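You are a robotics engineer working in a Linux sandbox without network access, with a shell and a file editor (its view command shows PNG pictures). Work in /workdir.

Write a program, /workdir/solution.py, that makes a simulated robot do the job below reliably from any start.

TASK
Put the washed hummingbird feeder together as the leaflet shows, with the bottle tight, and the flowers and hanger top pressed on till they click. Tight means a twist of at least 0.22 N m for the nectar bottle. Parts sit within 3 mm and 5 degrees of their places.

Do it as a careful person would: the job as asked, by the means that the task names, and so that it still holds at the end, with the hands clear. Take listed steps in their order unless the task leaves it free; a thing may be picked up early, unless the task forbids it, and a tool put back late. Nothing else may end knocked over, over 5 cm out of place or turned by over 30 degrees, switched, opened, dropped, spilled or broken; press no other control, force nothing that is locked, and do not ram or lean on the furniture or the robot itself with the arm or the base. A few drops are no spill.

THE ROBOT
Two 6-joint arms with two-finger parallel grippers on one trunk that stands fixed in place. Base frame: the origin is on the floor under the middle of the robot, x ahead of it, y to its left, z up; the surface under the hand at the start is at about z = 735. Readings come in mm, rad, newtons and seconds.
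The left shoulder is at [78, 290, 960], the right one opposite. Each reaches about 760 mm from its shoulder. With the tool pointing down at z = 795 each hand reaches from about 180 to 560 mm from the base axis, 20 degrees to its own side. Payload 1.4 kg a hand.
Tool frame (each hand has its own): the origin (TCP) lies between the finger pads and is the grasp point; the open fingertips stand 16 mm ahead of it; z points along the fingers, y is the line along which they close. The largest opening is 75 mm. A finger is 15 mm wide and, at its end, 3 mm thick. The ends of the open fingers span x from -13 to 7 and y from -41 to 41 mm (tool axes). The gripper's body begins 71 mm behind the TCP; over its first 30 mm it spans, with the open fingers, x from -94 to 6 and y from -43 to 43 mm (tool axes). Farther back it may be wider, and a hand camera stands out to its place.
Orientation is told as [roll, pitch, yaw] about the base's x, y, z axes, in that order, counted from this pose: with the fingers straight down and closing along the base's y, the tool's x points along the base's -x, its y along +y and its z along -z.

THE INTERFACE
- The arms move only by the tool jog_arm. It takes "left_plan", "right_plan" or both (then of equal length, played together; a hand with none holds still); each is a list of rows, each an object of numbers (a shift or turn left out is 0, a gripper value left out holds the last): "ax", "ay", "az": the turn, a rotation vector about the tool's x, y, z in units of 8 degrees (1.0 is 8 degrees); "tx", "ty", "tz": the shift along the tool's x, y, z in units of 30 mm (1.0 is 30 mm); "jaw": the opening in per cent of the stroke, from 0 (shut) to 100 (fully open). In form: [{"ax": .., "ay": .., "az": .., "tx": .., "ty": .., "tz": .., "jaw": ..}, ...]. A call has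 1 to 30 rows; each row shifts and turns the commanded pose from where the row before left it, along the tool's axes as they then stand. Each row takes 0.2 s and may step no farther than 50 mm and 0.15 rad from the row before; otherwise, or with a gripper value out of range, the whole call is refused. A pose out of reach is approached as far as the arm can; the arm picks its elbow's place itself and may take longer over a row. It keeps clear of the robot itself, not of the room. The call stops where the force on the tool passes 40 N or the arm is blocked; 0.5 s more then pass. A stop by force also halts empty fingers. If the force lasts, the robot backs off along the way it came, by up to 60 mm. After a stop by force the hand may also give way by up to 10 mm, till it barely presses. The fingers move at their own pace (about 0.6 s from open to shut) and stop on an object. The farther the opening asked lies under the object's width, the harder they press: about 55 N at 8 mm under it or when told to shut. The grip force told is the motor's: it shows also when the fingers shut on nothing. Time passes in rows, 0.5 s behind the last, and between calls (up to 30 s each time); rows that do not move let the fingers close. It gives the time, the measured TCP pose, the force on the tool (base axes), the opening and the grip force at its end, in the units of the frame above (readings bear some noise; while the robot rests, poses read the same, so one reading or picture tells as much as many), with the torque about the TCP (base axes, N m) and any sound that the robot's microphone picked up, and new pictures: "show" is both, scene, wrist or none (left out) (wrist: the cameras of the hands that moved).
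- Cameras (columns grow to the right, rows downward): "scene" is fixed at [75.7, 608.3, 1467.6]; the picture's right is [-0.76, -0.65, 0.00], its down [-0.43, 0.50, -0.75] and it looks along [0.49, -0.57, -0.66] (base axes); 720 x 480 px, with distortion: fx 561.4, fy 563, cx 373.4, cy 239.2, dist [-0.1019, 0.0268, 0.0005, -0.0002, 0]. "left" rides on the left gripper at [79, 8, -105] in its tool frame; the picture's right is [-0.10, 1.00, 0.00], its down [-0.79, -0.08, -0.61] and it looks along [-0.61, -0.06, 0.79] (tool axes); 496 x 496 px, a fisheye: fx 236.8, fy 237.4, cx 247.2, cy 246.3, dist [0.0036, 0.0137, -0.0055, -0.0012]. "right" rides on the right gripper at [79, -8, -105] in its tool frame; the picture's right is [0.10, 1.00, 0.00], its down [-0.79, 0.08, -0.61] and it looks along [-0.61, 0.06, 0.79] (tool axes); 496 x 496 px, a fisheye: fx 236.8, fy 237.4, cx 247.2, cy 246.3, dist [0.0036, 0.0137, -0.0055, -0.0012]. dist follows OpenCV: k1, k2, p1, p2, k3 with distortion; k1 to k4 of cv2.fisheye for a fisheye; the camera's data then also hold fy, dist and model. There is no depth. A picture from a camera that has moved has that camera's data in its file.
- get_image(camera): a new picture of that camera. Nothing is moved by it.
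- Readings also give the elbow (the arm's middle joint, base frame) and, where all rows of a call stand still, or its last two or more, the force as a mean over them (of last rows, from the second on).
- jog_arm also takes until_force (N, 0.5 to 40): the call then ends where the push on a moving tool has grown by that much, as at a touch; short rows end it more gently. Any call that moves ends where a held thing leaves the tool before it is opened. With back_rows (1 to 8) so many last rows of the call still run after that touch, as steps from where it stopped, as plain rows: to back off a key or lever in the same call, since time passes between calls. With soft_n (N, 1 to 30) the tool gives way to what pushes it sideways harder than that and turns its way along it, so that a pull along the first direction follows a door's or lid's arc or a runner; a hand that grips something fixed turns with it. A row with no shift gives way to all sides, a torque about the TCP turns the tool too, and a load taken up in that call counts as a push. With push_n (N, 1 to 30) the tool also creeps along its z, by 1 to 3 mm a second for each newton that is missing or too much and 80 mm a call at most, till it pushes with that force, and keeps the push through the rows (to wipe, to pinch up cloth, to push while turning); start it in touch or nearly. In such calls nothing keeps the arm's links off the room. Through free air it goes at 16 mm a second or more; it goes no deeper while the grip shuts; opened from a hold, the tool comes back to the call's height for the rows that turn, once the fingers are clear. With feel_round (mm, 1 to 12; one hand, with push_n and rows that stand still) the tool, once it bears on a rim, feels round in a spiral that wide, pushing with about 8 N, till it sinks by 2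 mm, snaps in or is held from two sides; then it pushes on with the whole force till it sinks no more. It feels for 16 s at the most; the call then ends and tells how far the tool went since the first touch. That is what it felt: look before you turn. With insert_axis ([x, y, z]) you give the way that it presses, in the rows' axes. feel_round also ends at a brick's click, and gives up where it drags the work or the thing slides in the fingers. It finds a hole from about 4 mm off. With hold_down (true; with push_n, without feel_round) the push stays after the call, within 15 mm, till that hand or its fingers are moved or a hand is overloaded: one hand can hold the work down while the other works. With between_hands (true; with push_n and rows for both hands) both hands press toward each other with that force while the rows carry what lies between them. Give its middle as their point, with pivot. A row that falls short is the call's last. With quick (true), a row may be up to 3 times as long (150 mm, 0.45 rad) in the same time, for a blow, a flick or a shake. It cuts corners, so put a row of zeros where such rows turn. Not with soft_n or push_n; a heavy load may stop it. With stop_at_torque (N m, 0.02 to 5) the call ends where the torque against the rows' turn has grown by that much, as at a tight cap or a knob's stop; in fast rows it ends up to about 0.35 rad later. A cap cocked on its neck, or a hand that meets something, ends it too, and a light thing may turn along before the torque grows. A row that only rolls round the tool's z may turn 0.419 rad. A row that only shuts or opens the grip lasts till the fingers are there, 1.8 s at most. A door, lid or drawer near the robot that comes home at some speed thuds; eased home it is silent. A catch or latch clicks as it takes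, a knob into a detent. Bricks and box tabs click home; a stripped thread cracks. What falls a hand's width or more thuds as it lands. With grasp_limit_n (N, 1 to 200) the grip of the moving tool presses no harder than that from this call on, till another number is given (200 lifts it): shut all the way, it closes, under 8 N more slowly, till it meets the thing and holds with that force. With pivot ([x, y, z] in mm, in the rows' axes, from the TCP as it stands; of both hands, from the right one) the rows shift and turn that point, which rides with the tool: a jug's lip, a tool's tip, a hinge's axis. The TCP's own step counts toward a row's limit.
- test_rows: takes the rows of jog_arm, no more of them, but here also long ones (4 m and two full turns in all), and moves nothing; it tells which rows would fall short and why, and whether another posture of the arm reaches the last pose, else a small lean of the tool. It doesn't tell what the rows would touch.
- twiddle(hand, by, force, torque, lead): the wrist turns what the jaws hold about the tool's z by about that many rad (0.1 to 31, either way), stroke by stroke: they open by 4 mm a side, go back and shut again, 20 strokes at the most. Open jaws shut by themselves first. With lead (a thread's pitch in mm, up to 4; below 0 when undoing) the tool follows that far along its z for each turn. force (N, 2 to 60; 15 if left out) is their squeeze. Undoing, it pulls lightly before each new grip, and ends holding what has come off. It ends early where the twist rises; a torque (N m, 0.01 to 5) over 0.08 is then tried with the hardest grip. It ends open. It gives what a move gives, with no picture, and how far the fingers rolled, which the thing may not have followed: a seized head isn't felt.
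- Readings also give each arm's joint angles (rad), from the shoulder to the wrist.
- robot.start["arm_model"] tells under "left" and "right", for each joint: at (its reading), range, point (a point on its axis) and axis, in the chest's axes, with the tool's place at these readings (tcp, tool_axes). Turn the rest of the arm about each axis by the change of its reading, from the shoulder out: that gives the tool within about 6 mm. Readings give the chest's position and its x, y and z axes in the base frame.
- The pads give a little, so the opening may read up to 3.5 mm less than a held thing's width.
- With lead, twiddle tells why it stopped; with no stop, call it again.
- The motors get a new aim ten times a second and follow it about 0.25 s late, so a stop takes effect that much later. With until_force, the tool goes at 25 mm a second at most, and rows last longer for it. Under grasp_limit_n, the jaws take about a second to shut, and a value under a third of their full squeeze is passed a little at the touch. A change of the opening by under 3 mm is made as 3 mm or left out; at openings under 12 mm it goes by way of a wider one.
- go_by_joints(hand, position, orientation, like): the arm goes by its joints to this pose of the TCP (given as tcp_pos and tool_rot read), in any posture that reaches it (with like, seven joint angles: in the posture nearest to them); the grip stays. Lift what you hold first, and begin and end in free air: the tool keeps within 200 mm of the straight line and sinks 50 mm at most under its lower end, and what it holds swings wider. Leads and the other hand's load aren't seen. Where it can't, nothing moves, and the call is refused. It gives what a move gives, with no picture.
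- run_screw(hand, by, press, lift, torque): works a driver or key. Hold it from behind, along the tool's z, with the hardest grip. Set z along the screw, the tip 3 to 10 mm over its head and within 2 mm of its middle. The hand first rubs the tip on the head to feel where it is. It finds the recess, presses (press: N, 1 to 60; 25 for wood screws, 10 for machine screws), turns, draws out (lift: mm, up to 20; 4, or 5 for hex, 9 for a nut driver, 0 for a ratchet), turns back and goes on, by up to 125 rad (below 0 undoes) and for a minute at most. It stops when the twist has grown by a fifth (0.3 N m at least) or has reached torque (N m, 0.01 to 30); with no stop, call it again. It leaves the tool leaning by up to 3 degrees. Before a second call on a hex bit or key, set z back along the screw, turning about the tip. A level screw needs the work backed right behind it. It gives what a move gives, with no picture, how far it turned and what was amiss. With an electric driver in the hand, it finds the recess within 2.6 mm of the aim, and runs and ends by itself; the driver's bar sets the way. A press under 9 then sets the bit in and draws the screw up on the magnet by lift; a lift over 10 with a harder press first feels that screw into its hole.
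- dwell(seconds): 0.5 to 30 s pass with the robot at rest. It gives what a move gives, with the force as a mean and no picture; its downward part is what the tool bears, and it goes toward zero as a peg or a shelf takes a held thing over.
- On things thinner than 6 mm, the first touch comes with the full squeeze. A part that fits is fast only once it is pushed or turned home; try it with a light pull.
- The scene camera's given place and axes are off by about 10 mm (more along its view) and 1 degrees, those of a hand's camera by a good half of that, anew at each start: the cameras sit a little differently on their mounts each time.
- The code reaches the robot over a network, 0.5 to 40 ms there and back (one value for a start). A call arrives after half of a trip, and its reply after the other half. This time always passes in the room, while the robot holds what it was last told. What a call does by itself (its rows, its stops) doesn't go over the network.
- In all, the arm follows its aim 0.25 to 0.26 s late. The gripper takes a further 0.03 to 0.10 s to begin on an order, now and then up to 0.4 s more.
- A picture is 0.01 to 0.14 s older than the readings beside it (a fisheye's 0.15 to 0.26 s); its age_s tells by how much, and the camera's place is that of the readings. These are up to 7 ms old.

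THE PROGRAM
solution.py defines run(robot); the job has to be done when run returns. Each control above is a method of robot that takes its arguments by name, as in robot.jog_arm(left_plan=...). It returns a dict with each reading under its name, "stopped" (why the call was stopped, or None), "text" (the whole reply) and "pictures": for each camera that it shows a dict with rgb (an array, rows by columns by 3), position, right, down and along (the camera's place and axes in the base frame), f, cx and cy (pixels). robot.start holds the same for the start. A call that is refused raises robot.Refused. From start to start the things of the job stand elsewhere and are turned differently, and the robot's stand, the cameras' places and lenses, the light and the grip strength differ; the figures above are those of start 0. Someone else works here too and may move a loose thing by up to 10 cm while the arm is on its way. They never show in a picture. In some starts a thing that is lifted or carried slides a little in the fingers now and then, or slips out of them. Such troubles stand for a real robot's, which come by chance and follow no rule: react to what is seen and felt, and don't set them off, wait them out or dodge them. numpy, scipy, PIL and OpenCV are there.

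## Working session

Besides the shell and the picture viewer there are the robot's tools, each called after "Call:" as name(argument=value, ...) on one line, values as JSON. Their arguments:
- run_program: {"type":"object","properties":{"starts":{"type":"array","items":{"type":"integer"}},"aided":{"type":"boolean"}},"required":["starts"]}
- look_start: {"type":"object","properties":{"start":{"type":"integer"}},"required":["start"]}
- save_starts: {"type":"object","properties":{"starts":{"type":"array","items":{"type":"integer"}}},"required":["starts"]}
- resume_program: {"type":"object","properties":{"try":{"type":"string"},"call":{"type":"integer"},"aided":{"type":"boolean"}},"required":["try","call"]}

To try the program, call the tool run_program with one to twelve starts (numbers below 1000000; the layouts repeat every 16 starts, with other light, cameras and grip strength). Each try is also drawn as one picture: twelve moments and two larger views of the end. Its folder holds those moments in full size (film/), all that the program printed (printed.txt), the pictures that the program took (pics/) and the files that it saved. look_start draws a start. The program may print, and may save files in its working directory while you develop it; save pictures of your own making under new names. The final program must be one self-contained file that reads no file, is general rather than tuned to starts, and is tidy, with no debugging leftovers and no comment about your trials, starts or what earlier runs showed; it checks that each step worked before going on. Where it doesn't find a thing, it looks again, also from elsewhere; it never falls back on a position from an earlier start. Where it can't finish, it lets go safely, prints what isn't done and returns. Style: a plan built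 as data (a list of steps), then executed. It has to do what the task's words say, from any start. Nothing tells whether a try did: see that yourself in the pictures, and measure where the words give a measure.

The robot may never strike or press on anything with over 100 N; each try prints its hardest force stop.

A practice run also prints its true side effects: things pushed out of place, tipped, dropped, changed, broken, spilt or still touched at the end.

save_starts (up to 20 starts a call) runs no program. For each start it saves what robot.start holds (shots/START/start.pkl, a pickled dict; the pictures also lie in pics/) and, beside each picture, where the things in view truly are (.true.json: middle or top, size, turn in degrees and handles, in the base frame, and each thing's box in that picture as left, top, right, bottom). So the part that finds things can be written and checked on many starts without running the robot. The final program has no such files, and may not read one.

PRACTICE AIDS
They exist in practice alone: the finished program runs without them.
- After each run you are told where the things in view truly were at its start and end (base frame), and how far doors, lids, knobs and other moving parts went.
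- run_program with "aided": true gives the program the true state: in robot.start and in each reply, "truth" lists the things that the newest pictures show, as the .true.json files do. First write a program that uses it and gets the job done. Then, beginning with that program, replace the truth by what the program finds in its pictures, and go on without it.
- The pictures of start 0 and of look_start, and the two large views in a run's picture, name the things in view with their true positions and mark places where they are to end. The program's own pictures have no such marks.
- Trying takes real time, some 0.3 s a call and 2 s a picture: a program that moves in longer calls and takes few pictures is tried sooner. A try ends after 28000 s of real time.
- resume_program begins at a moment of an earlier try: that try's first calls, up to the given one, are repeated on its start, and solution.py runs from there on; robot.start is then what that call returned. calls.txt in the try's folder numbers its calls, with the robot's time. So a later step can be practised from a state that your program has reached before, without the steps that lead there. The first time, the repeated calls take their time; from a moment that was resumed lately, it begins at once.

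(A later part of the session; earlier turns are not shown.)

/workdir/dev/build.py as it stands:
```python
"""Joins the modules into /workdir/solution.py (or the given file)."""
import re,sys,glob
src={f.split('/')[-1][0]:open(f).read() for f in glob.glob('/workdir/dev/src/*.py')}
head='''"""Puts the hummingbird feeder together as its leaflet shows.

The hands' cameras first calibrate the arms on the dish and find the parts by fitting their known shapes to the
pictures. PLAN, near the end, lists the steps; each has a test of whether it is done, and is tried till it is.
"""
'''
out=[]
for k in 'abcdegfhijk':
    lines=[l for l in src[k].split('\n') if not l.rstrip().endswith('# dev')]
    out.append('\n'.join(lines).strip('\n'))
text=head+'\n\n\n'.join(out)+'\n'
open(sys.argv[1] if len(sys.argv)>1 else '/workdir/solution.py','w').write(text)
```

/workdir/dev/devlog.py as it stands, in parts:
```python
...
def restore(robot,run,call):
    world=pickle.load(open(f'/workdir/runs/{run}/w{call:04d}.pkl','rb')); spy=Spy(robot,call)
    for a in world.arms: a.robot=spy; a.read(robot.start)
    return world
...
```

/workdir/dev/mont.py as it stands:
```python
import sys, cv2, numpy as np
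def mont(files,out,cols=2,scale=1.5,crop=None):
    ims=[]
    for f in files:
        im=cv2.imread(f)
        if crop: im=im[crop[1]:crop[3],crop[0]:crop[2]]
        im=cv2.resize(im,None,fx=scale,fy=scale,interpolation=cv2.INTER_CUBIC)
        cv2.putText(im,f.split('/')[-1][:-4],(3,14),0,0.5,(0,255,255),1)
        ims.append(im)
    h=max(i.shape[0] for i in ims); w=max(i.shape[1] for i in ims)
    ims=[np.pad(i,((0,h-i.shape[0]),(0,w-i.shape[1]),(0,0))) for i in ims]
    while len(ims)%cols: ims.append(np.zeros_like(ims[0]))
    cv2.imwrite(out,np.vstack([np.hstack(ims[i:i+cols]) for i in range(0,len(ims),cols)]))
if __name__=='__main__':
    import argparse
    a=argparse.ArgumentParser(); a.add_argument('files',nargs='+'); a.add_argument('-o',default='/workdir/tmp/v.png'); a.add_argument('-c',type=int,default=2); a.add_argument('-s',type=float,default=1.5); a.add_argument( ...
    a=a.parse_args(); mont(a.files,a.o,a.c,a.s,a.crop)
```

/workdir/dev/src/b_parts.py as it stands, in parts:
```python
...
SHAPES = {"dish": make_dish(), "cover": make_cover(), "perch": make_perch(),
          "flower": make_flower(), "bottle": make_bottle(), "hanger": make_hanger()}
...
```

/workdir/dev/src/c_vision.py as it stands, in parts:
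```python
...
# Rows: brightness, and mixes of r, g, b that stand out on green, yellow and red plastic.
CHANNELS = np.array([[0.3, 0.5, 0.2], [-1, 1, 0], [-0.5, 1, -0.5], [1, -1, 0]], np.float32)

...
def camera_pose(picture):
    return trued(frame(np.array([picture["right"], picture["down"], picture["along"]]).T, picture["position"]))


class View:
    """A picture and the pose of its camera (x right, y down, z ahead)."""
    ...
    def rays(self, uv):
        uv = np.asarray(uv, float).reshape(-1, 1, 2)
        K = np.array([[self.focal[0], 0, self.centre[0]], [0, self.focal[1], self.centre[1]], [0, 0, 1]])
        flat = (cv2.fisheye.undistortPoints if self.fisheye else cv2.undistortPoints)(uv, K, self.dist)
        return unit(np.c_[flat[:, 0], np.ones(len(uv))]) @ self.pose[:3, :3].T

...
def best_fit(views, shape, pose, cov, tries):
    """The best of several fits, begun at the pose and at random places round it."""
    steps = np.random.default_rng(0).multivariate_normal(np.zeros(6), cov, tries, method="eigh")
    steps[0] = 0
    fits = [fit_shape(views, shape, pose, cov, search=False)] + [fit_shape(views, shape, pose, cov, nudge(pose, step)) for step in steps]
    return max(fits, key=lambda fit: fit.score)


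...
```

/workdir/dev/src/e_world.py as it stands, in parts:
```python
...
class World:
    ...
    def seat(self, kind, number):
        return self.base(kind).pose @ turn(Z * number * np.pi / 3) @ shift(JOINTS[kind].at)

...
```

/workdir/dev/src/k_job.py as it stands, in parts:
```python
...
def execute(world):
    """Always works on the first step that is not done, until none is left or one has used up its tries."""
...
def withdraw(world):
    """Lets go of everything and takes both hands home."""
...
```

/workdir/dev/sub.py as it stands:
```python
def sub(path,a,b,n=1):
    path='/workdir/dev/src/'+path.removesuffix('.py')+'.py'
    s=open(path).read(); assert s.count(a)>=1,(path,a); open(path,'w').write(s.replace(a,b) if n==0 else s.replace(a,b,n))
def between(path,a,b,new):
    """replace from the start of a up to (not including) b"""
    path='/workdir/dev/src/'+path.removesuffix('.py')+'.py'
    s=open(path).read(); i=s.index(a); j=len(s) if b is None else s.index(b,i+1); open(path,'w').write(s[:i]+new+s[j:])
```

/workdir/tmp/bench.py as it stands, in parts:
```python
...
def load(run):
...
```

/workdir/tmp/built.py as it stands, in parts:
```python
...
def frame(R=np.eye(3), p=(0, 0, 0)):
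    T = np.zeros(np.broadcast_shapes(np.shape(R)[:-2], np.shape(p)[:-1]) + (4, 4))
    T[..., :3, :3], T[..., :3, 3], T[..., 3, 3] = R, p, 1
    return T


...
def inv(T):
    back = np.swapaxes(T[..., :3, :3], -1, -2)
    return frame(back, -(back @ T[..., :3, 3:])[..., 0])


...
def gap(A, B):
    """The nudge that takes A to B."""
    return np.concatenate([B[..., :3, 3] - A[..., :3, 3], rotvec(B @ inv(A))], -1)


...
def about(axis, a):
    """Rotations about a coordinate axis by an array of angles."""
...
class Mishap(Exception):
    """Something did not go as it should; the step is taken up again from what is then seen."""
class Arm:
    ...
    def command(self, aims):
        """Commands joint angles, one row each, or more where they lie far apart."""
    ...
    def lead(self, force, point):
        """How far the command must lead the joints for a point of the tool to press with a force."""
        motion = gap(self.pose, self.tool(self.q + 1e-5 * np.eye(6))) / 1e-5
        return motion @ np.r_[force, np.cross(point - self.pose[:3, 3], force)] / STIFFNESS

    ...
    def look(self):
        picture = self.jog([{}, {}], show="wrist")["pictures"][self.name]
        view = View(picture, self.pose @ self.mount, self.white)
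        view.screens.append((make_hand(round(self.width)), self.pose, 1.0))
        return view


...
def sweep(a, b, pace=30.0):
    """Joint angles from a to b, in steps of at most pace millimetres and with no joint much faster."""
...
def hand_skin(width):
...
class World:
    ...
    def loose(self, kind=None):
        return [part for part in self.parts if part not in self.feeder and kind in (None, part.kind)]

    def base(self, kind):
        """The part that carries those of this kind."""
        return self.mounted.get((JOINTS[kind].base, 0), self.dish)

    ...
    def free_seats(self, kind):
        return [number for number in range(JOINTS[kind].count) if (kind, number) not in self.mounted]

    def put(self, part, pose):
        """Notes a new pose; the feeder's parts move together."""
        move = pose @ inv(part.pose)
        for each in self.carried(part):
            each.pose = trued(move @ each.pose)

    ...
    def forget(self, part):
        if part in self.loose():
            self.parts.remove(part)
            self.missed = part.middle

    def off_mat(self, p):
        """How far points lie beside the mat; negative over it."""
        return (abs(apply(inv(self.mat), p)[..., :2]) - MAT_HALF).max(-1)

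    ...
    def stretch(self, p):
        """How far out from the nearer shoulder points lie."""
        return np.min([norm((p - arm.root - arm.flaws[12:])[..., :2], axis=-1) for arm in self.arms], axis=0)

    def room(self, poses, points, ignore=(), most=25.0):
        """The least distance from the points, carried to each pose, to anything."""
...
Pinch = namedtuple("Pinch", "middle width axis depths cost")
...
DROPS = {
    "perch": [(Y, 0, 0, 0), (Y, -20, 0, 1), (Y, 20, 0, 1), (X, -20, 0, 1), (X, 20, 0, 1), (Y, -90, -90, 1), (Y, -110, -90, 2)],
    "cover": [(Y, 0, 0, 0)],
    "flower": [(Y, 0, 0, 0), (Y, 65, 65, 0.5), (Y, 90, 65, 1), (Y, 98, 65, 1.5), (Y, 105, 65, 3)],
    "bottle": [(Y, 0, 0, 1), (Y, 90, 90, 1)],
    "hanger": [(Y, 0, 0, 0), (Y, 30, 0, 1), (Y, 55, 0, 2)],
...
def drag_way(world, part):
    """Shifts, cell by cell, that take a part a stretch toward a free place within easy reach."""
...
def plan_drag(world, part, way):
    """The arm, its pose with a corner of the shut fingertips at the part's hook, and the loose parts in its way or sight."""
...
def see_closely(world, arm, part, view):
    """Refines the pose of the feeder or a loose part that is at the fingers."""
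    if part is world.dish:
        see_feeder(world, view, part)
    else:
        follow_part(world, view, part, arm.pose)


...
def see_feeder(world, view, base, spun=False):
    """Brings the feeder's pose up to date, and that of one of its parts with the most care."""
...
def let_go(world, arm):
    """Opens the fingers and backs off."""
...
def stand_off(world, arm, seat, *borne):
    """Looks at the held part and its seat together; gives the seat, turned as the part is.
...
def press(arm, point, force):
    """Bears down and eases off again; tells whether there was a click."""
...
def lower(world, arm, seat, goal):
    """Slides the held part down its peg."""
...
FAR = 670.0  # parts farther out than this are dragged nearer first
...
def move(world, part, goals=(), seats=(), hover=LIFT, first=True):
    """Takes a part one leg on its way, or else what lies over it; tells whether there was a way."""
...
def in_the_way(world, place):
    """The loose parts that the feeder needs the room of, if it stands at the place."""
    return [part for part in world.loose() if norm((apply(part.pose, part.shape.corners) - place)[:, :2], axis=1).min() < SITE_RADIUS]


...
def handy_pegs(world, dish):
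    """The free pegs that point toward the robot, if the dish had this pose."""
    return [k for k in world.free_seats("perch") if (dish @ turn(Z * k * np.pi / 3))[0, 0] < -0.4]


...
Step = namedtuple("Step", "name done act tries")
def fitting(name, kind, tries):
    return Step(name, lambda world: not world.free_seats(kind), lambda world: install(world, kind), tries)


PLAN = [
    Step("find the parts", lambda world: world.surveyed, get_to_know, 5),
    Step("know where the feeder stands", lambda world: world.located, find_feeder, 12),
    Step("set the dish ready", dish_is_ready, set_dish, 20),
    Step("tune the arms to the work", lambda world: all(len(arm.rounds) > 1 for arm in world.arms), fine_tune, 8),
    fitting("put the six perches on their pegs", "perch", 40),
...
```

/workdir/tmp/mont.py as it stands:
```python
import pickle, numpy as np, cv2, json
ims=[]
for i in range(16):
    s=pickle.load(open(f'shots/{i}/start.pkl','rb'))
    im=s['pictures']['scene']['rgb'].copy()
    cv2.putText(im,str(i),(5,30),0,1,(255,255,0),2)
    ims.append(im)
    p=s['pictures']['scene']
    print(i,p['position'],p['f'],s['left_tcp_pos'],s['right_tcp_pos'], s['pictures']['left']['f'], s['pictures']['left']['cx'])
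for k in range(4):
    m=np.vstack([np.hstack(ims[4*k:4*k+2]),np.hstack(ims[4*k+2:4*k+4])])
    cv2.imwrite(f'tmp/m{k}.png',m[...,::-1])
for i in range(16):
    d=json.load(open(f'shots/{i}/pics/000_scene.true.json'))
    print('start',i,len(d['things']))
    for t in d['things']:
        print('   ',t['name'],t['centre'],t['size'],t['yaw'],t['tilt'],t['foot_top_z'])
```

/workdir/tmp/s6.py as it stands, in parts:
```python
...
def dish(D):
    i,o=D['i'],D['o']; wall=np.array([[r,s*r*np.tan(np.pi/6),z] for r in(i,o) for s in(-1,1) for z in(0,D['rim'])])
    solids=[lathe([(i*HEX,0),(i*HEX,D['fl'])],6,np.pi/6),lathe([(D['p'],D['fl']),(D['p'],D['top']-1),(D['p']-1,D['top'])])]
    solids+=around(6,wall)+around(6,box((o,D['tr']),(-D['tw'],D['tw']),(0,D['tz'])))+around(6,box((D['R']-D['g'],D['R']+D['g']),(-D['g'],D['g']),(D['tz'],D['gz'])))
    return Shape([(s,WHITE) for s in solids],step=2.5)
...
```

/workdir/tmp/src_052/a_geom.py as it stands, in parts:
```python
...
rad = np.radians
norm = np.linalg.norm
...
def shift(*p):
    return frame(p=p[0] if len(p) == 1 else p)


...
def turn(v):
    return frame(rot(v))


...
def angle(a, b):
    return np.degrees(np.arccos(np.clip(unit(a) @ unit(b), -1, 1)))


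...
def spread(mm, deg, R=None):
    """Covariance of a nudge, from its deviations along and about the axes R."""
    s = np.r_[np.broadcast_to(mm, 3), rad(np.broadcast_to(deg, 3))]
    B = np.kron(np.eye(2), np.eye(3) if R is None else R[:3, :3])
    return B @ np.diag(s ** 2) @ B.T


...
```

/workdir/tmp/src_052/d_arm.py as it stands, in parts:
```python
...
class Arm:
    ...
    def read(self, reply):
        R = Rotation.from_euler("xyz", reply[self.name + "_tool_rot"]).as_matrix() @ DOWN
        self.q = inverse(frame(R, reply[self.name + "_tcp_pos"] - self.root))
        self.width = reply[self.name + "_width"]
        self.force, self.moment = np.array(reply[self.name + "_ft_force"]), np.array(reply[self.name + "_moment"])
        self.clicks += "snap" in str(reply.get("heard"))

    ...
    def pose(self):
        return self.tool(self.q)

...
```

View /workdir/tmp/v.png

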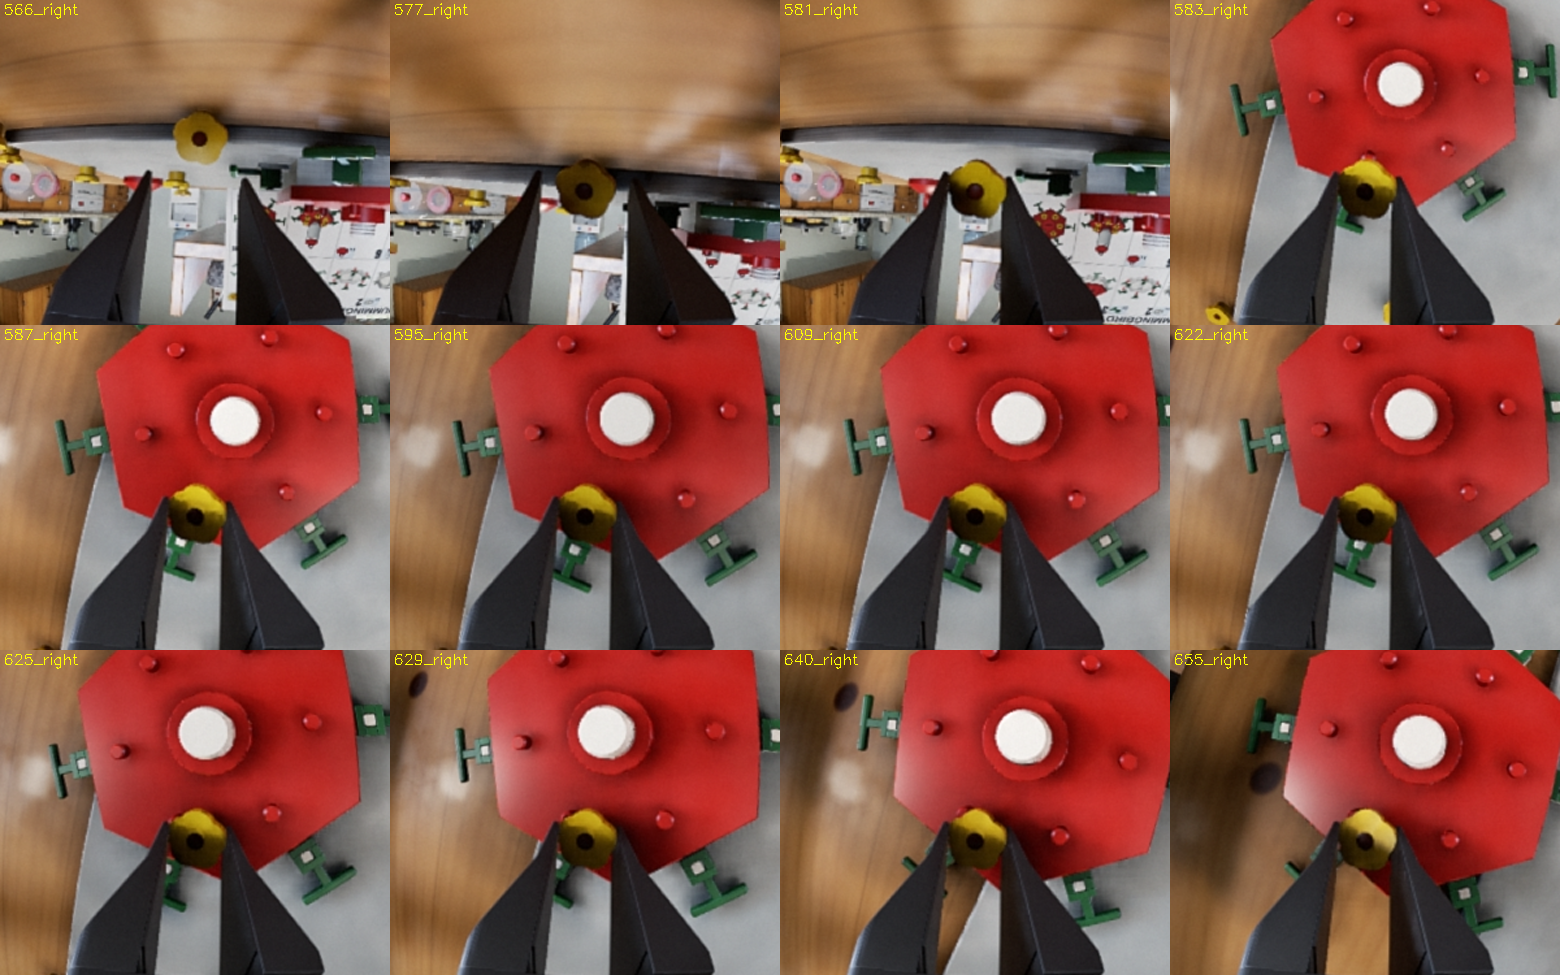

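```bash
cd /workdir && cat > tmp/pr.py <<'EOF'
"""per fit of flower/hanger: source tilt, leans, tries, presses"""
import re,glob,sys,numpy as np,collections
rows=[]
for f in sorted(sum((glob.glob(f'/workdir/runs/{a}*/log.txt') for a in sys.argv[1:]),[])):
    for blk in open(f).read().split('==== STEP'):
        m=re.search(r'\[(\d+)\] leg (flower|hanger) \[.*?\] (\S+) (\w+) (\S+) (\d+) \[.*?\] (\S+) (\S+)',blk)
        if not m or ' enter ' not in blk: continue
        tries=len(re.findall(r'enter \d\d',blk)); 
        groups=[g for g in re.split(r'enter \d\d',blk)[1:] if ' press ' in g]
        fs=[max(float(x.split()[2]) for x in re.findall(r'press \[(.*?)\]',g)) for g in groups]
        ok='seated' in blk
        rows.append((m[2],round(float(m[3])),round(float(m[7])),round(float(m[8])),tries,fs,ok,f.split('/')[-2][-2:],m[1]))
for k in ('flower','hanger'):
    for lab,sel in (('up',lambda r:r[1]<8),('prop',lambda r:8<=r[1]<45),('lying',lambda r:r[1]>=45)):
        R=[r for r in rows if r[0]==k and sel(r)]
        if R: print(k,lab,len(R),'tries',sorted(r[4] for r in R),'click F',np.percentile([r[5][-1] for r in R if r[6]],[0,50,90,100]).round(0))
for r in rows:
    if len(r[5])>1 or not r[6]: print(r)
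EOF
python3 tmp/pr.py 043 044 045 046 047 048 049 050
```

```text
flower up 113 tries [1, 1, 1, 1, 1, 1, 1, 1, 1, 1, 1, 1, 1, 1, 1, 1, 1, 1, 1, 1, 1, 1, 1, 1, 1, 1, 1, 1, 1, 1, 1, 1, 1, 1, 1, 1, 1, 1, 1, 1, 1, 1, 1, 1, 1, 1, 1, 1, 2, 2, 2, 2, 2, 2, 2, 2, 2, 2, 2, 2, 2, 2, 2, 2, 2, 2, 2, 2, 2, 2, 2, 2, 2, 2, 2, 2, 2, 2, 2, 2, 2, 2, 2, 2, 3, 3, 3, 3, 3, 3, 3, 3, 3, 3, 3, 3, 3, 3, 4, 4, 4, 4, 4, 4, 4, 5, 5, 5, 6, 6, 7, 7, 13] click F [11. 15. 17. 19.]
flower prop 2 tries [2, 3] click F [15. 16. 16. 16.]
flower lying 21 tries [1, 1, 1, 1, 1, 1, 1, 1, 1, 1, 1, 1, 2, 2, 2, 3, 3, 4, 5, 7, 20] click F [ 6. 15. 18. 20.]
hanger up 15 tries [1, 1, 1, 1, 1, 1, 1, 2, 3, 3, 4, 4, 5, 7, 7] click F [10. 19. 21. 21.]
hanger prop 3 tries [1, 3, 13] click F [14. 17. 21. 22.]
('hanger', 18, 34, 45, 13, [14.1, 14.7, 11.4, 15.7, 17.3, 14.1], True, '37', '1128')
('flower', 0, 40, 40, 13, [12.3], False, '39', '504')
('flower', 64, 49, 15, 5, [24.1, 10.4], True, '42', '623')
('hanger', 2, 38, 40, 3, [13.6, 16.2], False, '42', '1092')
('flower', 0, 45, 45, 2, [8.0], False, '46', '612')
('flower', 65, 50, 15, 20, [], False, '63', '586')
```

```bash
cd /workdir/runs/053_start69/pics && ls | grep png | sort -n | tail -16 | tr '\n' ' ' && python3 /workdir/dev/mont.py $(ls | grep png | sort -n | tail -15) -c 5 -s 0.62
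```

```text
1036_left.png 1074_left.png 1102_left.png 1108_right.png 1117_right.png 1122_right.png 1127_right.png 1131_right.png 1134_right.png 1141_right.png 1145_left.png 1152_left.png 1157_left.png 1163_left.png 1168_left.png 1173_left.png 
```

View /workdir/tmp/v.png

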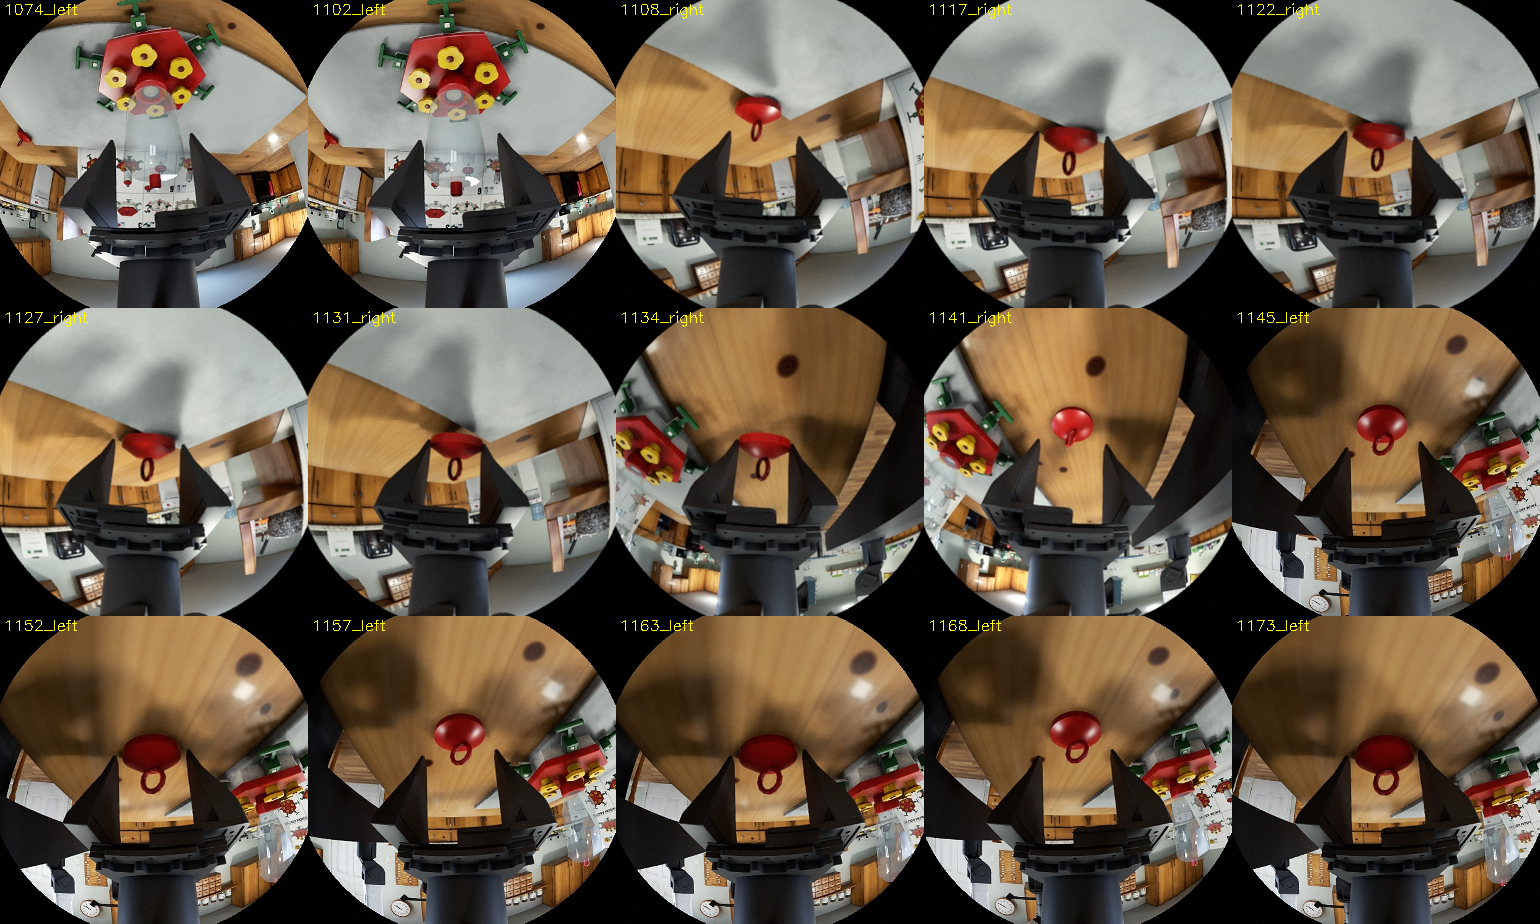

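```bash
cd /workdir && grep -h -E "pulled" runs/04[3-9]*/log.txt runs/050*/log.txt | cut -c1-90 | awk '{printf "%s | ", $0} END {print ""}' | sed 's/   */ /g; s/pulled//g' | cut -c1-3500; echo; grep -n "pulled" runs/050_start51/log.txt | head -3; cat tmp/bench.py | head -60
```

```text
[806]  [ 2.3 1.6 7.2 0.4 -0.6 0. ] [-0.7 -0.2 -2.5] | [1155]  [ 1.3 0.9 8.1 0.6 -0.9 0. ] [ 0.3 -0.1 -2.4] | [754]  [ 1.4 -1.5 8. 0.1 0.1 -0. ] [-0.2 -0.5 -2. ] | [697]  [-3. 2. 17.1 0.7 -0. 0. ] [-0.1 0.6 -0.8] | [737]  [ 0.8 0.7 8.5 -0.1 0.4 -0. ] [-0.1 -0.7 -3.1] | [748]  [-0.1 0.4 8.9 0. 0.2 0. ] [-0.3 -0.2 -2.4] | [816]  [ 0.3 0.1 8.9 -0.1 -0.5 0. ] [-1. -0.5 -3. ] | [719]  [ 1.6 -0.7 8. 0.6 0.2 -0. ] [-0.2 0.1 -3.2] | [840]  [ 1.1 -1.3 8.1 -0.2 -0.1 0. ] [ 0.1 -0.1 -3.3] | [697]  [-6.5 -5.4 19.1 -0.1 -0.1 -0. ] [-0.4 0.5 -0.6] | [703]  [-8.3 -6.5 18. 0.7 -0.7 -0. ] [ 0.1 0.1 -0.9] | [709]  [-9.6 -6.2 18.2 1.6 -0.4 -0. ] [ 0.5 -0.7 -1. ] | [715]  [-7.5 -4.8 20.5 -1.1 1.6 0. ] [-0.5 -0.5 -1.2] | [721]  [-1.1 -1.6 10.1 -4.4 4.6 0.1] [ 0.6 -0.1 -2.7] | [805]  [-7. -3.3 18.7 -1.4 2.6 0. ] [-0.4 -1.1 -0.3] | [811]  [-1.3 -1.9 11.3 -4. 3.7 0.1] [-0.7 0.2 -3.2] | [766]  [-2.3 -2.5 18.8 0.5 -0.2 -0. ] [ 0.6 -0.2 -0.9] | [1402]  [ 0.4 0.3 9. -0.9 0.1 0. ] [ 0.7 -0.9 -3. ] | [905]  [ 0.7 0.1 8.5 -0.3 0.5 -0. ] [-0.3 0.2 -3.8] | [822]  [ 0.5 0.8 9.2 -0.7 0.3 0. ] [ 0.4 0.2 -2.4] | [846]  [ 0.1 -0.2 8.9 0.2 0.3 -0. ] [-0.3 0.7 -2.9] | [791]  [ 0.6 -0.1 8.9 1. 0.9 -0. ] [ 0. 0.6 -2.8] | [710]  [ 0.5 -0.3 9.3 0.1 -0.2 0. ] [-0.7 -1. -3.1] | [836]  [ 0.7 -0.6 8.5 0. 0.1 0. ] [ 0.4 1.2 -3.4] | [747]  [ 1.2 -0.3 8.8 -0.1 1.2 -0. ] [-0.8 0.1 -2.8] | [991]  [ 0.1 -0.1 9.2 0.2 0. -0. ] [-1.2 0.2 -2.6] | 

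865:[766]   pulled [-2.3 -2.5 18.8  0.5 -0.2 -0. ] [ 0.6 -0.2 -0.9]
"""Recognition bench on stored aided pictures."""
import sys; sys.path[:0]=['/workdir/dev/src','/workdir/dev']
from k_job import *
import pickle,dbg,glob,devlog,copy,time
devlog.S['quiet']=True
def runs(): return sorted(glob.glob('/workdir/runs/042_*')+glob.glob('/workdir/runs/041_*'))
def load(run):
    cps=sorted(glob.glob(run+'/w[0-9]*.pkl')); w=next(x for x in (pickle.load(open(f,'rb')) for f in cps) if x.surveyed)
    first=int([l for l in open(run+'/log.txt') if 'flaws right' in l][0].split(']')[0][1:])
    off=None; known={}
    for f in sorted(glob.glob(run+'/p[0-9]*.pkl')):
        d=pickle.load(open(f,'rb')); c=int(f[-8:-4])
        if off is None:
            t=dbg.truepose([t for t in d['truth'] if t['name']=='nectar dish'][0]); off=aligned('dish',w.dish.pose,t)@inv(t)
        if c<=first: continue
        if '041' in run and c>first+70: break
        v=View(d['picture'],d['pose'],w.arms[d['arm']=='right'].white); v.screens.append((make_hand(round(d['width'])),d['hand'],1.0))
        T=[]
        for t in d['truth']:
            if t['name'] in dbg.KIND and t['name']!='nectar dish':
                p=Part(dbg.KIND[t['name']],off@dbg.truepose(t)); p.true_tilt=t['tilt']; T.append(p)
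        yield c,w,v,T
```

```bash
cd /workdir && export OMP_NUM_THREADS=1 OPENBLAS_NUM_THREADS=1 && cat > tmp/red.py <<'EOF'
import sys; sys.path[:0]=['/workdir/dev/src','/workdir/dev']
from k_job import *
import json,devlog,pickle,glob,dbg,c_vision
from PIL import Image
devlog.S['quiet']=True
VAR={'r-g':[1,-1,0],'r-1.5g':[.85,-1.27,0],'r-2g':[.7,-1.4,0],'r-2.5g':[.6,-1.5,0],'r-3g':[.5,-1.5,0]}
def pic(f):
    j=json.load(open(f+'.json')); j['rgb']=np.array(Image.open(f+'.png').convert('RGB')); return j
for n,uv in (('1152_left',(245,220)),('1163_left',(245,220)),('1173_left',(245,222)),('1157_left',(243,190)),('1122_right',(237,217))):
    p=pic('/workdir/runs/053_start69/pics/'+n); out=[]
    c_vision.CHANNELS[3]=VAR['r-2.5g']; v=View(p,camera_pose(p))
    ray=v.rays([uv])[0]
    best=max((best_fit([v],SHAPES['hanger'],shift(v.pose[:3,3]+d*ray-4*Z)@turn(Z*rad(a)),spread(6,(6,6,30)),4) for d in (135,150,170) for a in (0,45,90,135)),key=lambda f:f.score*(f.count>100))
    for k,c in VAR.items():
        c_vision.CHANNELS[3]=c; v=View(p,camera_pose(p)); out.append(f"{k} {best_fit([v],SHAPES['hanger'],best.pose,spread(1,2),3).score:.2f}")
    print(n,out,best.pose[:3,3].round(),round(angle(best.pose[:3,2],Z)))
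EOF
python3 tmp/red.py; ls -t tmp/b?.py | head -3; cat tmp/b6.py | head -40
```

```text
1152_left ['r-g 0.26', 'r-1.5g 0.53', 'r-2g 0.65', 'r-2.5g 0.69', 'r-3g 0.70'] [290.  34. 734.] 2
1163_left ['r-g 0.28', 'r-1.5g 0.52', 'r-2g 0.65', 'r-2.5g 0.69', 'r-3g 0.71'] [289.  34. 734.] 2
1173_left ['r-g 0.23', 'r-1.5g 0.46', 'r-2g 0.63', 'r-2.5g 0.69', 'r-3g 0.70'] [291.  34. 734.] 2
1157_left ['r-g 0.41', 'r-1.5g 0.60', 'r-2g 0.71', 'r-2.5g 0.75', 'r-3g 0.77'] [288.  35. 734.] 2
1122_right ['r-g 0.34', 'r-1.5g 0.59', 'r-2g 0.68', 'r-2.5g 0.71', 'r-3g 0.72'] [ 681. -341.  733.] 16
tmp/b6.py
tmp/b3.py
tmp/b5.py
import sys; sys.path.insert(0,'/workdir/tmp')
from bench import *
import g_find
real=g_find.identify; S=devlog.S; ims=[]
for a in sys.argv[1:]:
    run,cc=a.split(':')
    for c,w,v,T in load('/workdir/runs/'+run):
        if c!=int(cc): continue
        p=[t for t in T if t.kind=='bottle'][0]
        w.parts=[w.dish]+[o for o in T if o is not p and o.true_tilt in(0,180,90)]; w.forget=lambda part:None
        for o in T: o.merit=9
        calls=[]
        def wrapped(view,world,kind,mark,pixel,gain,*a):
            if LOOKS[kind].colour!=RED: return None
            S['found']=None; q=real(view,world,kind,mark,pixel,gain,*a); calls.append((kind,mark,pixel,gain,S['found'],q)); return q
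        g_find.identify=wrapped; take_stock(w,v)
        uv=v.project(p.middle); h=SHAPES['bottle'].radius*237/norm(p.middle-v.pose[:3,3])*1.4; box=np.clip(np.r_[uv-h,uv+h],0,495).astype(int)
        screen(v,w,p); f=best_fit([v],p.shape,p.pose,spread(3,2),4); t=overlap(v,calls[0][3],'bottle',f.pose[None],p.middle)
        print(a,'true fit',round(f.score,2),f.count,t,'nut px',v.project(apply(p.pose,7.5*Z)),'pin px',v.project(apply(p.pose,128*Z)))
        for kind,mark,pixel,gain,F,q in calls:
            print('   ',kind,mark,pixel,q and round(q.merit,2),F and [(round(angle(f[0].pose[:3,2],Z)),int(100*f[0].score),round(f[1]),round(f[2]),round(norm(gap(f[0].pose,p.pose)[:3]))) for f in F[:5]])
        ims.append(dbg.draw(v,[(p.shape,f.pose)],box=box,size=(330,330),label=a))
        g=calls[0][3][box[1]:box[3],box[0]:box[2]]; ims.append(cv2.resize(np.uint8(127+127*g)[...,None].repeat(3,2),(330,330)))
dbg.grid(ims,4)
```

```bash
cd /workdir && cat tmp/b3.py; cat tmp/b5.py | head -30
```

```text
import sys; sys.path.insert(0,'/workdir/tmp')
from bench import *
import g_find
real=g_find.identify; res=[]; rng=np.random.default_rng(0); S=devlog.S
kinds=sys.argv[3].split(',') if len(sys.argv)>3 else list(LOOKS)
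for run in runs()[int(sys.argv[1])::2]:
    for c,w,v,T in load(run):
        eye=v.pose[:3,3]
        for p in T:
            d=norm(p.middle-eye); u=rng.random()
            odd=p.true_tilt>3 and p.kind!='bottle'
            if d>SIGHT-15 or u>(1 if d<175 else 0.12+0.2*odd+0.2*(p.kind in('bottle','hanger'))) or p.kind not in kinds: continue
            w.parts=[w.dish]+T; screen(v,w,p); vis=v.sees(apply(p.pose,grains(p.kind)[0])).mean()
            if vis<0.5: continue
            uv=v.project(p.middle); r=p.shape.radius*237/d*1.3; cands=[]
            def wrapped(view,world,kind,mark,pixel,*a):
                if norm(uv-pixel)>r or LOOKS[kind].colour!=LOOKS[p.kind].colour: return None
                S['found']=None; q=real(view,world,kind,mark,pixel,*a); cands.extend([(kind,pixel,S['found'])] if S['found'] else []); return q
            g_find.identify=wrapped
            w.parts=[w.dish]+[o for o in T if o is not p and o.true_tilt in(0,180,90) and o.kind!='bottle']; keepers=list(w.parts); t0=time.time()
            w.forget=lambda part:None
            for o in T: o.merit=9
            take_stock(w,v); found=[q for q in w.parts if q not in keepers]
            q=min((q for q in found if q.kind==p.kind),key=lambda q:norm(q.middle-p.middle),default=None)
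            hit=q is not None and norm(q.middle-p.middle)<0.9*p.shape.radius
            yaw=np.degrees(heading(inv(p.pose)@q.pose)) if hit and p.kind=='perch' and p.true_tilt==0 else 0
            res.append(dict(run=run[-11:],c=c,kind=p.kind,d=d,vis=vis,tt=p.true_tilt,hit=hit,tilt=q.tilt if hit else -1,yaw=yaw,merit=q.merit if hit else -9,err=q.middle-p.middle if hit else None,raw=apply(q.seen,q.shape.middle)-p.middle if hit else None,at=p.middle,dt=time.time()-t0,cands=cands,pose=p.pose,edge=abs(w.off_mat(p.middle)),eye=eye))
            for o in found:
                if o is not q or not hit: res.append(dict(run=run[-11:],c=c,kind=o.kind,d=d,false=True,merit=o.merit,at=o.middle,tilt=o.tilt))
    print(run[-11:],len(res),flush=True)
pickle.dump(res,open(f'/workdir/tmp/b1_{sys.argv[2]}_{sys.argv[1]}.pkl','wb'))
import sys; sys.path.insert(0,'/workdir/tmp')
from bench import *
R=sum((pickle.load(open(f'/workdir/tmp/b1_{sys.argv[1]}_{k}.pkl','rb')) for k in (0,1)),[])
for r in R:
    if r.get('false') or r['kind'] not in sys.argv[2]: continue
    C=[f for k,px,f in r['cands'] if k==r['kind']]
    if not C: continue
    F=C[0]; edges,colour=(max(1,*(f[k] for f in F)) for k in (1,2))
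    rows=[(f[1]/edges+f[0].score+1.5*f[2]/colour,angle(f[0].pose[:3,2],Z),f[4],f[0].score,f[1]/edges,f[2]/colour,f[2]/f[3]) for f in F]
    good=[x for x in rows if abs(x[1]-r['tt'])<14]; wrong=[x for x in rows if abs(x[1]-r['tt'])>=25]
    g=max(good,default=None); b=max(wrong,default=None)
    if b and (not g or g[0]-b[0]<0.15 or r['tt'] not in(0,180) and r['kind']!='bottle'):
        f=lambda x:'-' if x is None else f"{x[0]:.2f} t{x[1]:3.0f}{'R' if x[2] else ' '} s{x[3]:.2f} e{x[4]:.2f} c{x[5]:.2f}"
        print(r['run'][-2:],r['c'],r['kind'],r['tt'],f"d{r['d']:.0f} v{r['vis']:.1f} edge{r['edge']:.0f} | {f(g)} | {f(b)}")
```

```bash
cd /workdir && export OMP_NUM_THREADS=1 OPENBLAS_NUM_THREADS=1 && cat > tmp/b7.py <<'EOF'
import sys,pickle,numpy as np; sys.path[:0]=['/workdir/dev/src','/workdir/dev']
for tag in sys.argv[1:]:
    R=sum((pickle.load(open(f'/workdir/tmp/b1_{tag}_{k}.pkl','rb')) for k in (0,1)),[])
    for kind in ('cover','hanger','bottle'):
        r=[x for x in R if x['kind']==kind and not x.get('false')]; h=[x for x in r if x['hit']]; near=[x for x in h if x['d']<220]
        fa=[x for x in R if x['kind']==kind and x.get('false')]
        print(tag,kind,len(r),'hit',len(h),'wrong tilt',sum(abs(x['tilt']-x['tt'])>15 for x in h),'merit',np.percentile([x['merit'] for x in h],[10,50]).round(2),'raw err',np.percentile([np.linalg.norm(x['raw']) for x in h],[50,90]).round(1),'false',sorted(round(x['merit'],2) for x in fa)[-8:],len(fa))
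EOF
(time (python3 tmp/b3.py 0 old cover,hanger,bottle >/dev/null & python3 tmp/b3.py 1 old cover,hanger,bottle > /dev/null; wait)) 2>&1 | grep real
sed -i 's/\[-0.5, 1, -0.5\], \[1, -1, 0\]\]/[-0.5, 1, -0.5], [0.6, -1.4, 0]]/' dev/src/c_vision.py && grep -n "^CHANNELS" dev/src/c_vision.py
python3 tmp/b3.py 0 new cover,hanger,bottle >/dev/null & python3 tmp/b3.py 1 new cover,hanger,bottle > /dev/null; wait; python3 tmp/b7.py old new
```

```text
real	3m34.981s
7:CHANNELS = np.array([[0.3, 0.5, 0.2], [-1, 1, 0], [-0.5, 1, -0.5], [0.6, -1.4, 0]], np.float32)
old cover 20 hit 19 wrong tilt 0 merit [0.2 0.3] raw err [2.9 5.3] false [] 0
old hanger 59 hit 57 wrong tilt 0 merit [0.2 0.4] raw err [3.5 7.8] false [np.float64(-0.26), np.float64(-0.19)] 2
old bottle 44 hit 30 wrong tilt 0 merit [-0.2  0.1] raw err [2.4 9.2] false [np.float64(-0.65), np.float64(-0.41), np.float64(-0.31), np.float64(-0.26), np.float64(-0.24), np.float64(-0.09), np.float64(-0.09), np.float64(-0.04)] 10
new cover 20 hit 19 wrong tilt 0 merit [0.3 0.4] raw err [3.  4.5] false [] 0
new hanger 59 hit 58 wrong tilt 0 merit [0.2 0.5] raw err [3.2 5. ] false [np.float64(-0.14)] 1
new bottle 44 hit 31 wrong tilt 0 merit [-0.3  0.1] raw err [2.7 6.5] false [np.float64(-0.73), np.float64(-0.62), np.float64(-0.37), np.float64(-0.33), np.float64(-0.28), np.float64(-0.11), np.float64(-0.11), np.float64(-0.02)] 8
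```

```bash
cd /workdir && cat > tmp/ed1.py <<'EOF'
import sys,re; sys.path.insert(0,'/workdir/dev')
from sub import sub, between
# clicks
sub('d_arm','        self.clicks = 0  # how many it has heard\n','        self.clicked = False  # whether a click was heard since the held part was taken\n')
sub('d_arm','self.clicks += "snap" in','self.clicked |= "snap" in')
sub('j_hands','    arm.held = part\n','    arm.held, arm.clicked = part, False\n')
between('j_hands','def bear_down','def touch_down','''def press(arm, point, force):
    """Presses the point of the tool down, up to the force or a click, and eases off again."""
    rest, step = arm.aim, np.clip(force / 3, 2, 3)
    with suppress(Mishap):
        for _ in range(14):
            arm.command([arm.aim + arm.lead(-step * Z, point) * k / 2 for k in (1, 2)])
            log("    press", arm.force, arm.pose[:3, 3])  # dev
            if arm.clicked or arm.force[2] > force:
                break
        arm.command(sweep(arm.aim, rest))


''')
between('j_hands','def press(arm, point, force):\n    """Bears','def lower','')
sub('j_hands','''    if norm(off[:2]) > 4:
        return False''','''    if joint.clicks and arm.clicked:
        return True
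    if norm(off[:2]) > 4:
        return False''')
sub('j_hands','''    if joint.clicks:
        return press(arm, part.middle, 24)
    lower(world, arm, seat, goal)
    return True''','''    if joint.clicks:
        press(arm, part.middle, 24)
        if not arm.clicked:
            raise Mishap(f"the {part.kind} does not click")
    else:
        lower(world, arm, seat, goal)
    return True''')
sub('j_hands','''    missed, aim = [], np.zeros(2)
    for _ in range(20):''','''    missed, aim, stood = [], np.zeros(2), world.dish.pose
    for _ in range(14):''')
sub('j_hands','''        if arm.aim is not landed:
            goal = stand_off(world, arm, seat, Mishap)
''','''        if arm.aim is not landed:
            goal = stand_off(world, arm, seat, Mishap)
        if norm(gap(stood, world.dish.pose)[:2]) > 12:
            raise Mishap(f"the {part.kind} pushes the feeder along")
''')
# the feeder as a whole
sub('j_hands','''    if part is not world.dish:
        part.pose = shift(np.clip''','''    if part not in world.feeder:
        part.pose = shift(np.clip''')
sub('j_hands','''    if part is not world.dish:
        view = arm.look()''','''    if part not in world.feeder:
        view = arm.look()''')
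sub('j_hands','''    if part is not world.dish:
        part.pose = part.seen
''','''    part.pose = part.seen
''')
sub('j_hands','''        see_closely(world, arm, part, arm.look())
        log("  at"''','''        with suppress(*[Mishap] * (part.failures > 1)):  # at another try, the look from above has to do
            see_closely(world, arm, part, arm.look())
        log("  at"''')
sub('i_look','''    if part is world.dish:
        see_feeder(world, arm.look(), part)''','''    if part in world.feeder:
        see_feeder(world, arm.look(), world.dish)''')
sub('i_look','''    if part is world.dish:
        see_feeder(world, view, part)''','''    if part in world.feeder:
        see_feeder(world, view, world.dish)''')
sub('f_plan','if kind not in DROPS or (leg','if part in world.feeder or (leg')
sub('f_plan','''    if part is world.dish:
        poses = world.site @ frame(about(2, rad(np.arange(0, 360, 15))))''','''    if part in world.feeder:
        poses = world.site @ frame(about(2, rad(np.arange(0, 360, 15)))) @ inv(world.dish.pose) @ part.pose''')
sub('f_plan','"dish": [Pinch(42 * Z, 21.8, None, (10, 14), 0)],','"dish": [Pinch(42 * Z, 21.8, None, (10, 14), 0), Pinch(47.5 * Z, 21.8, None, (2, 3.5), 4)],')
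sub('e_world','''    def forget(self, part):
        if part in self.loose():
            self.parts.remove(part)
            self.missed = part.middle''','''    def forget(self, part):
        """Notes that a part has to be sought anew."""
        if part in self.feeder:
            self.located = False
        elif part in self.parts:
            self.parts.remove(part)
            self.missed = part.middle''')
sub('k_job','''    if part.failures > 2 or world.stretch(part.middle) > FAR:''','''    if part not in world.feeder and (part.failures > 2 or world.stretch(part.middle) > FAR):''')
sub('k_job','''    way = drag_way(world, part)
    arm, pose, blocking = plan_drag(world, part, way)
    if not blocking:
        part.failures = 0
''','''    part.failures, way = 0, drag_way(world, part)
    arm, pose, blocking = plan_drag(world, part, way)
    if not blocking:
''')
between('k_job','def set_dish','def install','''def stands_well(world):
    """Whether the feeder stands on the mat and within easy reach for what is still to be done."""
    there = norm(gap(world.dish.pose, world.site)[:3]) < 75 and world.off_mat(world.dish.middle) < -45
    return there or not world.free_seats("hanger")


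def set_dish(world):
    """Stands the dish at the site, with free pegs toward the robot. It is carried by its post, or by the bottle once that is on."""
    for part in in_the_way(world, world.site[:3, 3]):
        if move(world, part):
            return
    handle, goals = world.base("hanger"), [world.site @ turn(Z * rad(30 + 60 * k)) for k in range(6)]
    most = max(len(handy_pegs(world, goal)) for goal in goals)
    if not move(world, handle, [goal @ inv(world.dish.pose) @ handle.pose for goal in goals if len(handy_pegs(world, goal)) == most]):
        raise Mishap("the feeder cannot be lifted where it stands")


''')
sub('k_job','''        elif arm.held or world.room(arm.pose[None], hand_skin(round(arm.width)))[0] < 8:
            world.forget(arm.held)
            let_go(arm)''','''        elif arm.held:  # it has slipped out
            world.put(arm.held, shift(gap(arm.held.pose, arm.pose @ arm.in_hand)[:3] * (1, 1, 0)) @ arm.held.pose)
            world.forget(arm.held)
            let_go(arm)
        elif world.room(arm.pose[None], hand_skin(round(arm.width)))[0] < 8:
            let_go(arm)''')
sub('k_job','Step = namedtuple("Step", "name done act tries")','Step = namedtuple("Step", "name done act tries needed", defaults=[True])')
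sub('k_job','fine_tune, 8),','fine_tune, 8, needed=False),')
sub('k_job','''    fitting("put the cover''','''    Step("keep the feeder on the mat", stands_well, set_dish, 8, needed=False),
    fitting("put the cover''')
sub('k_job','''until none is left or one has used up its tries."""
    left = {step.name: step.tries for step in PLAN}
    while step := next((step for step in PLAN if not step.done(world)), None):''','''until none is left or a needed one has used up its tries."""
    left = {step.name: step.tries for step in PLAN}
    while step := next((step for step in PLAN if (step.needed or left[step.name]) and not step.done(world)), None):''')
sub('k_job','''        if not step.done(world):
            print("Not''','''        if step.needed and not step.done(world):
            print("Not''')
sub('j_hands','''    down = False
    for _ in range(16):''','''    down, stood = False, world.dish.pose
    for _ in range(16):''')
sub('j_hands','norm(gap(world.site, world.dish.pose)[:2]) > 40:','norm(gap(stood, world.dish.pose)[:2]) > 25:')
EOF
python3 tmp/ed1.py && python3 dev/build.py tmp/built.py && python3 tmp/unused.py tmp/built.py; grep -n "clicks" dev/src/*.py dev/*.py | grep -v "joint.clicks" | cut -c1-150; grep -h "heard" runs/050*/log.txt | grep -o "'heard': '[^']*'" | sort | uniq -c
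```

```text
unused const _
undefined set()
twice []
longest 140 0
dev/src/b_parts.py:64:# how high above its seat the part stands if it misses its peg, and whether it clicks home.
dev/src/b_parts.py:65:Joint = namedtuple("Joint", "base count at ledge clicks")
     76 'heard': 'snap'
```

```bash
cd /workdir && sed -i 's/for a in world.arms: a.robot=spy; a.read(robot.start)/for a in world.arms: a.robot=spy; a.clicked=False; a.read(robot.start)/' dev/devlog.py && grep -E "STEP" runs/050_start58/log.txt | tail -8 | cut -c1-90
```

```text
[745] ==== STEP click the six flowers onto the cover t 1456.70 cpu 276 wall 1762
[764] ==== STEP click the six flowers onto the cover t 1494.90 cpu 283 wall 1799
[769] ==== STEP click the six flowers onto the cover t 1512.80 cpu 286 wall 1812
[816] ==== STEP set the bottle on the post t 1591.30 cpu 296 wall 1885
[819] ==== STEP set the bottle on the post t 1600.20 cpu 302 wall 1907
[822] ==== STEP set the bottle on the post t 1612.50 cpu 303 wall 1914
[850] ==== STEP screw the bottle tight t 1672.10 cpu 315 wall 1982
[1120] ==== STEP click the hanger top onto the bottle t 2005.10 cpu 330 wall 2299
```

```bash
cd /workdir && cat > solution.py <<'EOF'
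import sys,traceback,io,contextlib; sys.path[:0]=['/workdir/dev/src','/workdir/dev']
import k_job, devlog
from k_job import shift
def run(robot):
    world=devlog.restore(robot,'050_start58',769); out=io.StringIO(); done=[]
    def stop(w,name):
        if name.startswith('screw') and not done:
            done.append(1); w.site=shift(0,-85,0)@w.site
        return w.shake>2.3 or devlog.S['calls']>1500
    devlog.S['stop']=stop
    world.site=shift(0,85,0)@world.site
    import j_hands; real=j_hands.check_seat
    def check(w,arm,seat):
        real(w,arm,seat)
        if seat[0]=='bottle' and not done: done.append(1); w.site=shift(0,-85,0)@w.site
    j_hands.check_seat=check
    try:
        with contextlib.redirect_stdout(out): k_job.execute(world); k_job.withdraw(world)
    except devlog.Stop: print('STOPPED')
    except Exception as e:
        devlog.log('CRASH',traceback.format_exc()); print('CRASH',repr(e)[:100])
    print(out.getvalue())
EOF
```

```text
(no output)
```

Call:
resume_program(try="050_start58", call=769, aided=true)

```text
start 58: the program ran to its end; ended at 2232 s after 544 calls; force stops 0; side effects: none; picture: runs/054_start58/film.png
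truly, at the start (base frame, mm): nectar dish middle [600.0, 140.0, 773.0], turned -90.0 degrees; feeder cover middle [655.0, 474.0, 758.0], turned 111.0 degrees; perch middle [518.0, 455.0, 754.0], turned 180.0 degrees; perch middle [357.0, 488.0, 742.0], turned -20.0 degrees; perch middle [487.0, 265.0, 754.0], turned -166.0 degrees; perch middle [446.0, 455.0, 754.0], turned 180.0 degrees; perch middle [378.0, 375.0, 747.0], turned -51.0 degrees; perch middle [388.0, 303.0, 749.0], turned 160.0 degrees; feeding flower middle [462.0, 2.0, 755.0], turned -98.0 degrees; feeding flower middle [368.0, -74.0, 743.0], turned 45.0 degrees; feeding flower middle [519.0, -89.0, 755.0], turned -174.0 degrees; feeding flower middle [505.0, -257.0, 743.0], turned -162.0 degrees; feeding flower middle [389.0, -269.0, 743.0], turned 65.0 degrees; feeding flower middle [369.0, -143.0, 743.0], turned 109.0 degrees; nectar bottle middle [592.0, -11.0, 774.0], turned -23.0 degrees; hanger top middle [686.0, -212.0, 769.0], turned 172.0 degrees
truly, at the end (base frame, mm): nectar dish middle [476.0, 24.0, 773.0], turned -116.0 degrees; feeder cover middle [476.0, 24.0, 777.0], turned -56.0 degrees; perch middle [528.0, -52.0, 758.0], turned -56.0 degrees; perch middle [515.0, 107.0, 758.0], turned 65.0 degrees; perch middle [424.0, 100.0, 758.0], turned 125.0 degrees; perch middle [436.0, -59.0, 758.0], turned -115.0 degrees; perch middle [568.0, 31.0, 758.0], turned 5.0 degrees; perch middle [384.0, 16.0, 758.0], turned -174.0 degrees; feeding flower middle [497.0, 66.0, 784.0], turned -178.0 degrees; feeding flower middle [450.0, 62.0, 784.0], turned -169.0 degrees; feeding flower middle [523.0, 27.0, 784.0], turned -113.0 degrees; feeding flower middle [456.0, -19.0, 784.0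], turned 125.0 degrees; feeding flower middle [503.0, -15.0, 784.0], turned -6.0 degrees; feeding flower middle [429.0, 20.0, 784.0], turned -38.0 degrees; nectar bottle middle [476.0, 24.0, 855.0], turned -163.0 degrees; hanger top middle [476.0, 24.0, 932.0], turned -162.0 degrees
set the bottle on the post: the bottle lies otherwise than it seemed to
set the bottle on the post: the bottle is gone from its place
```

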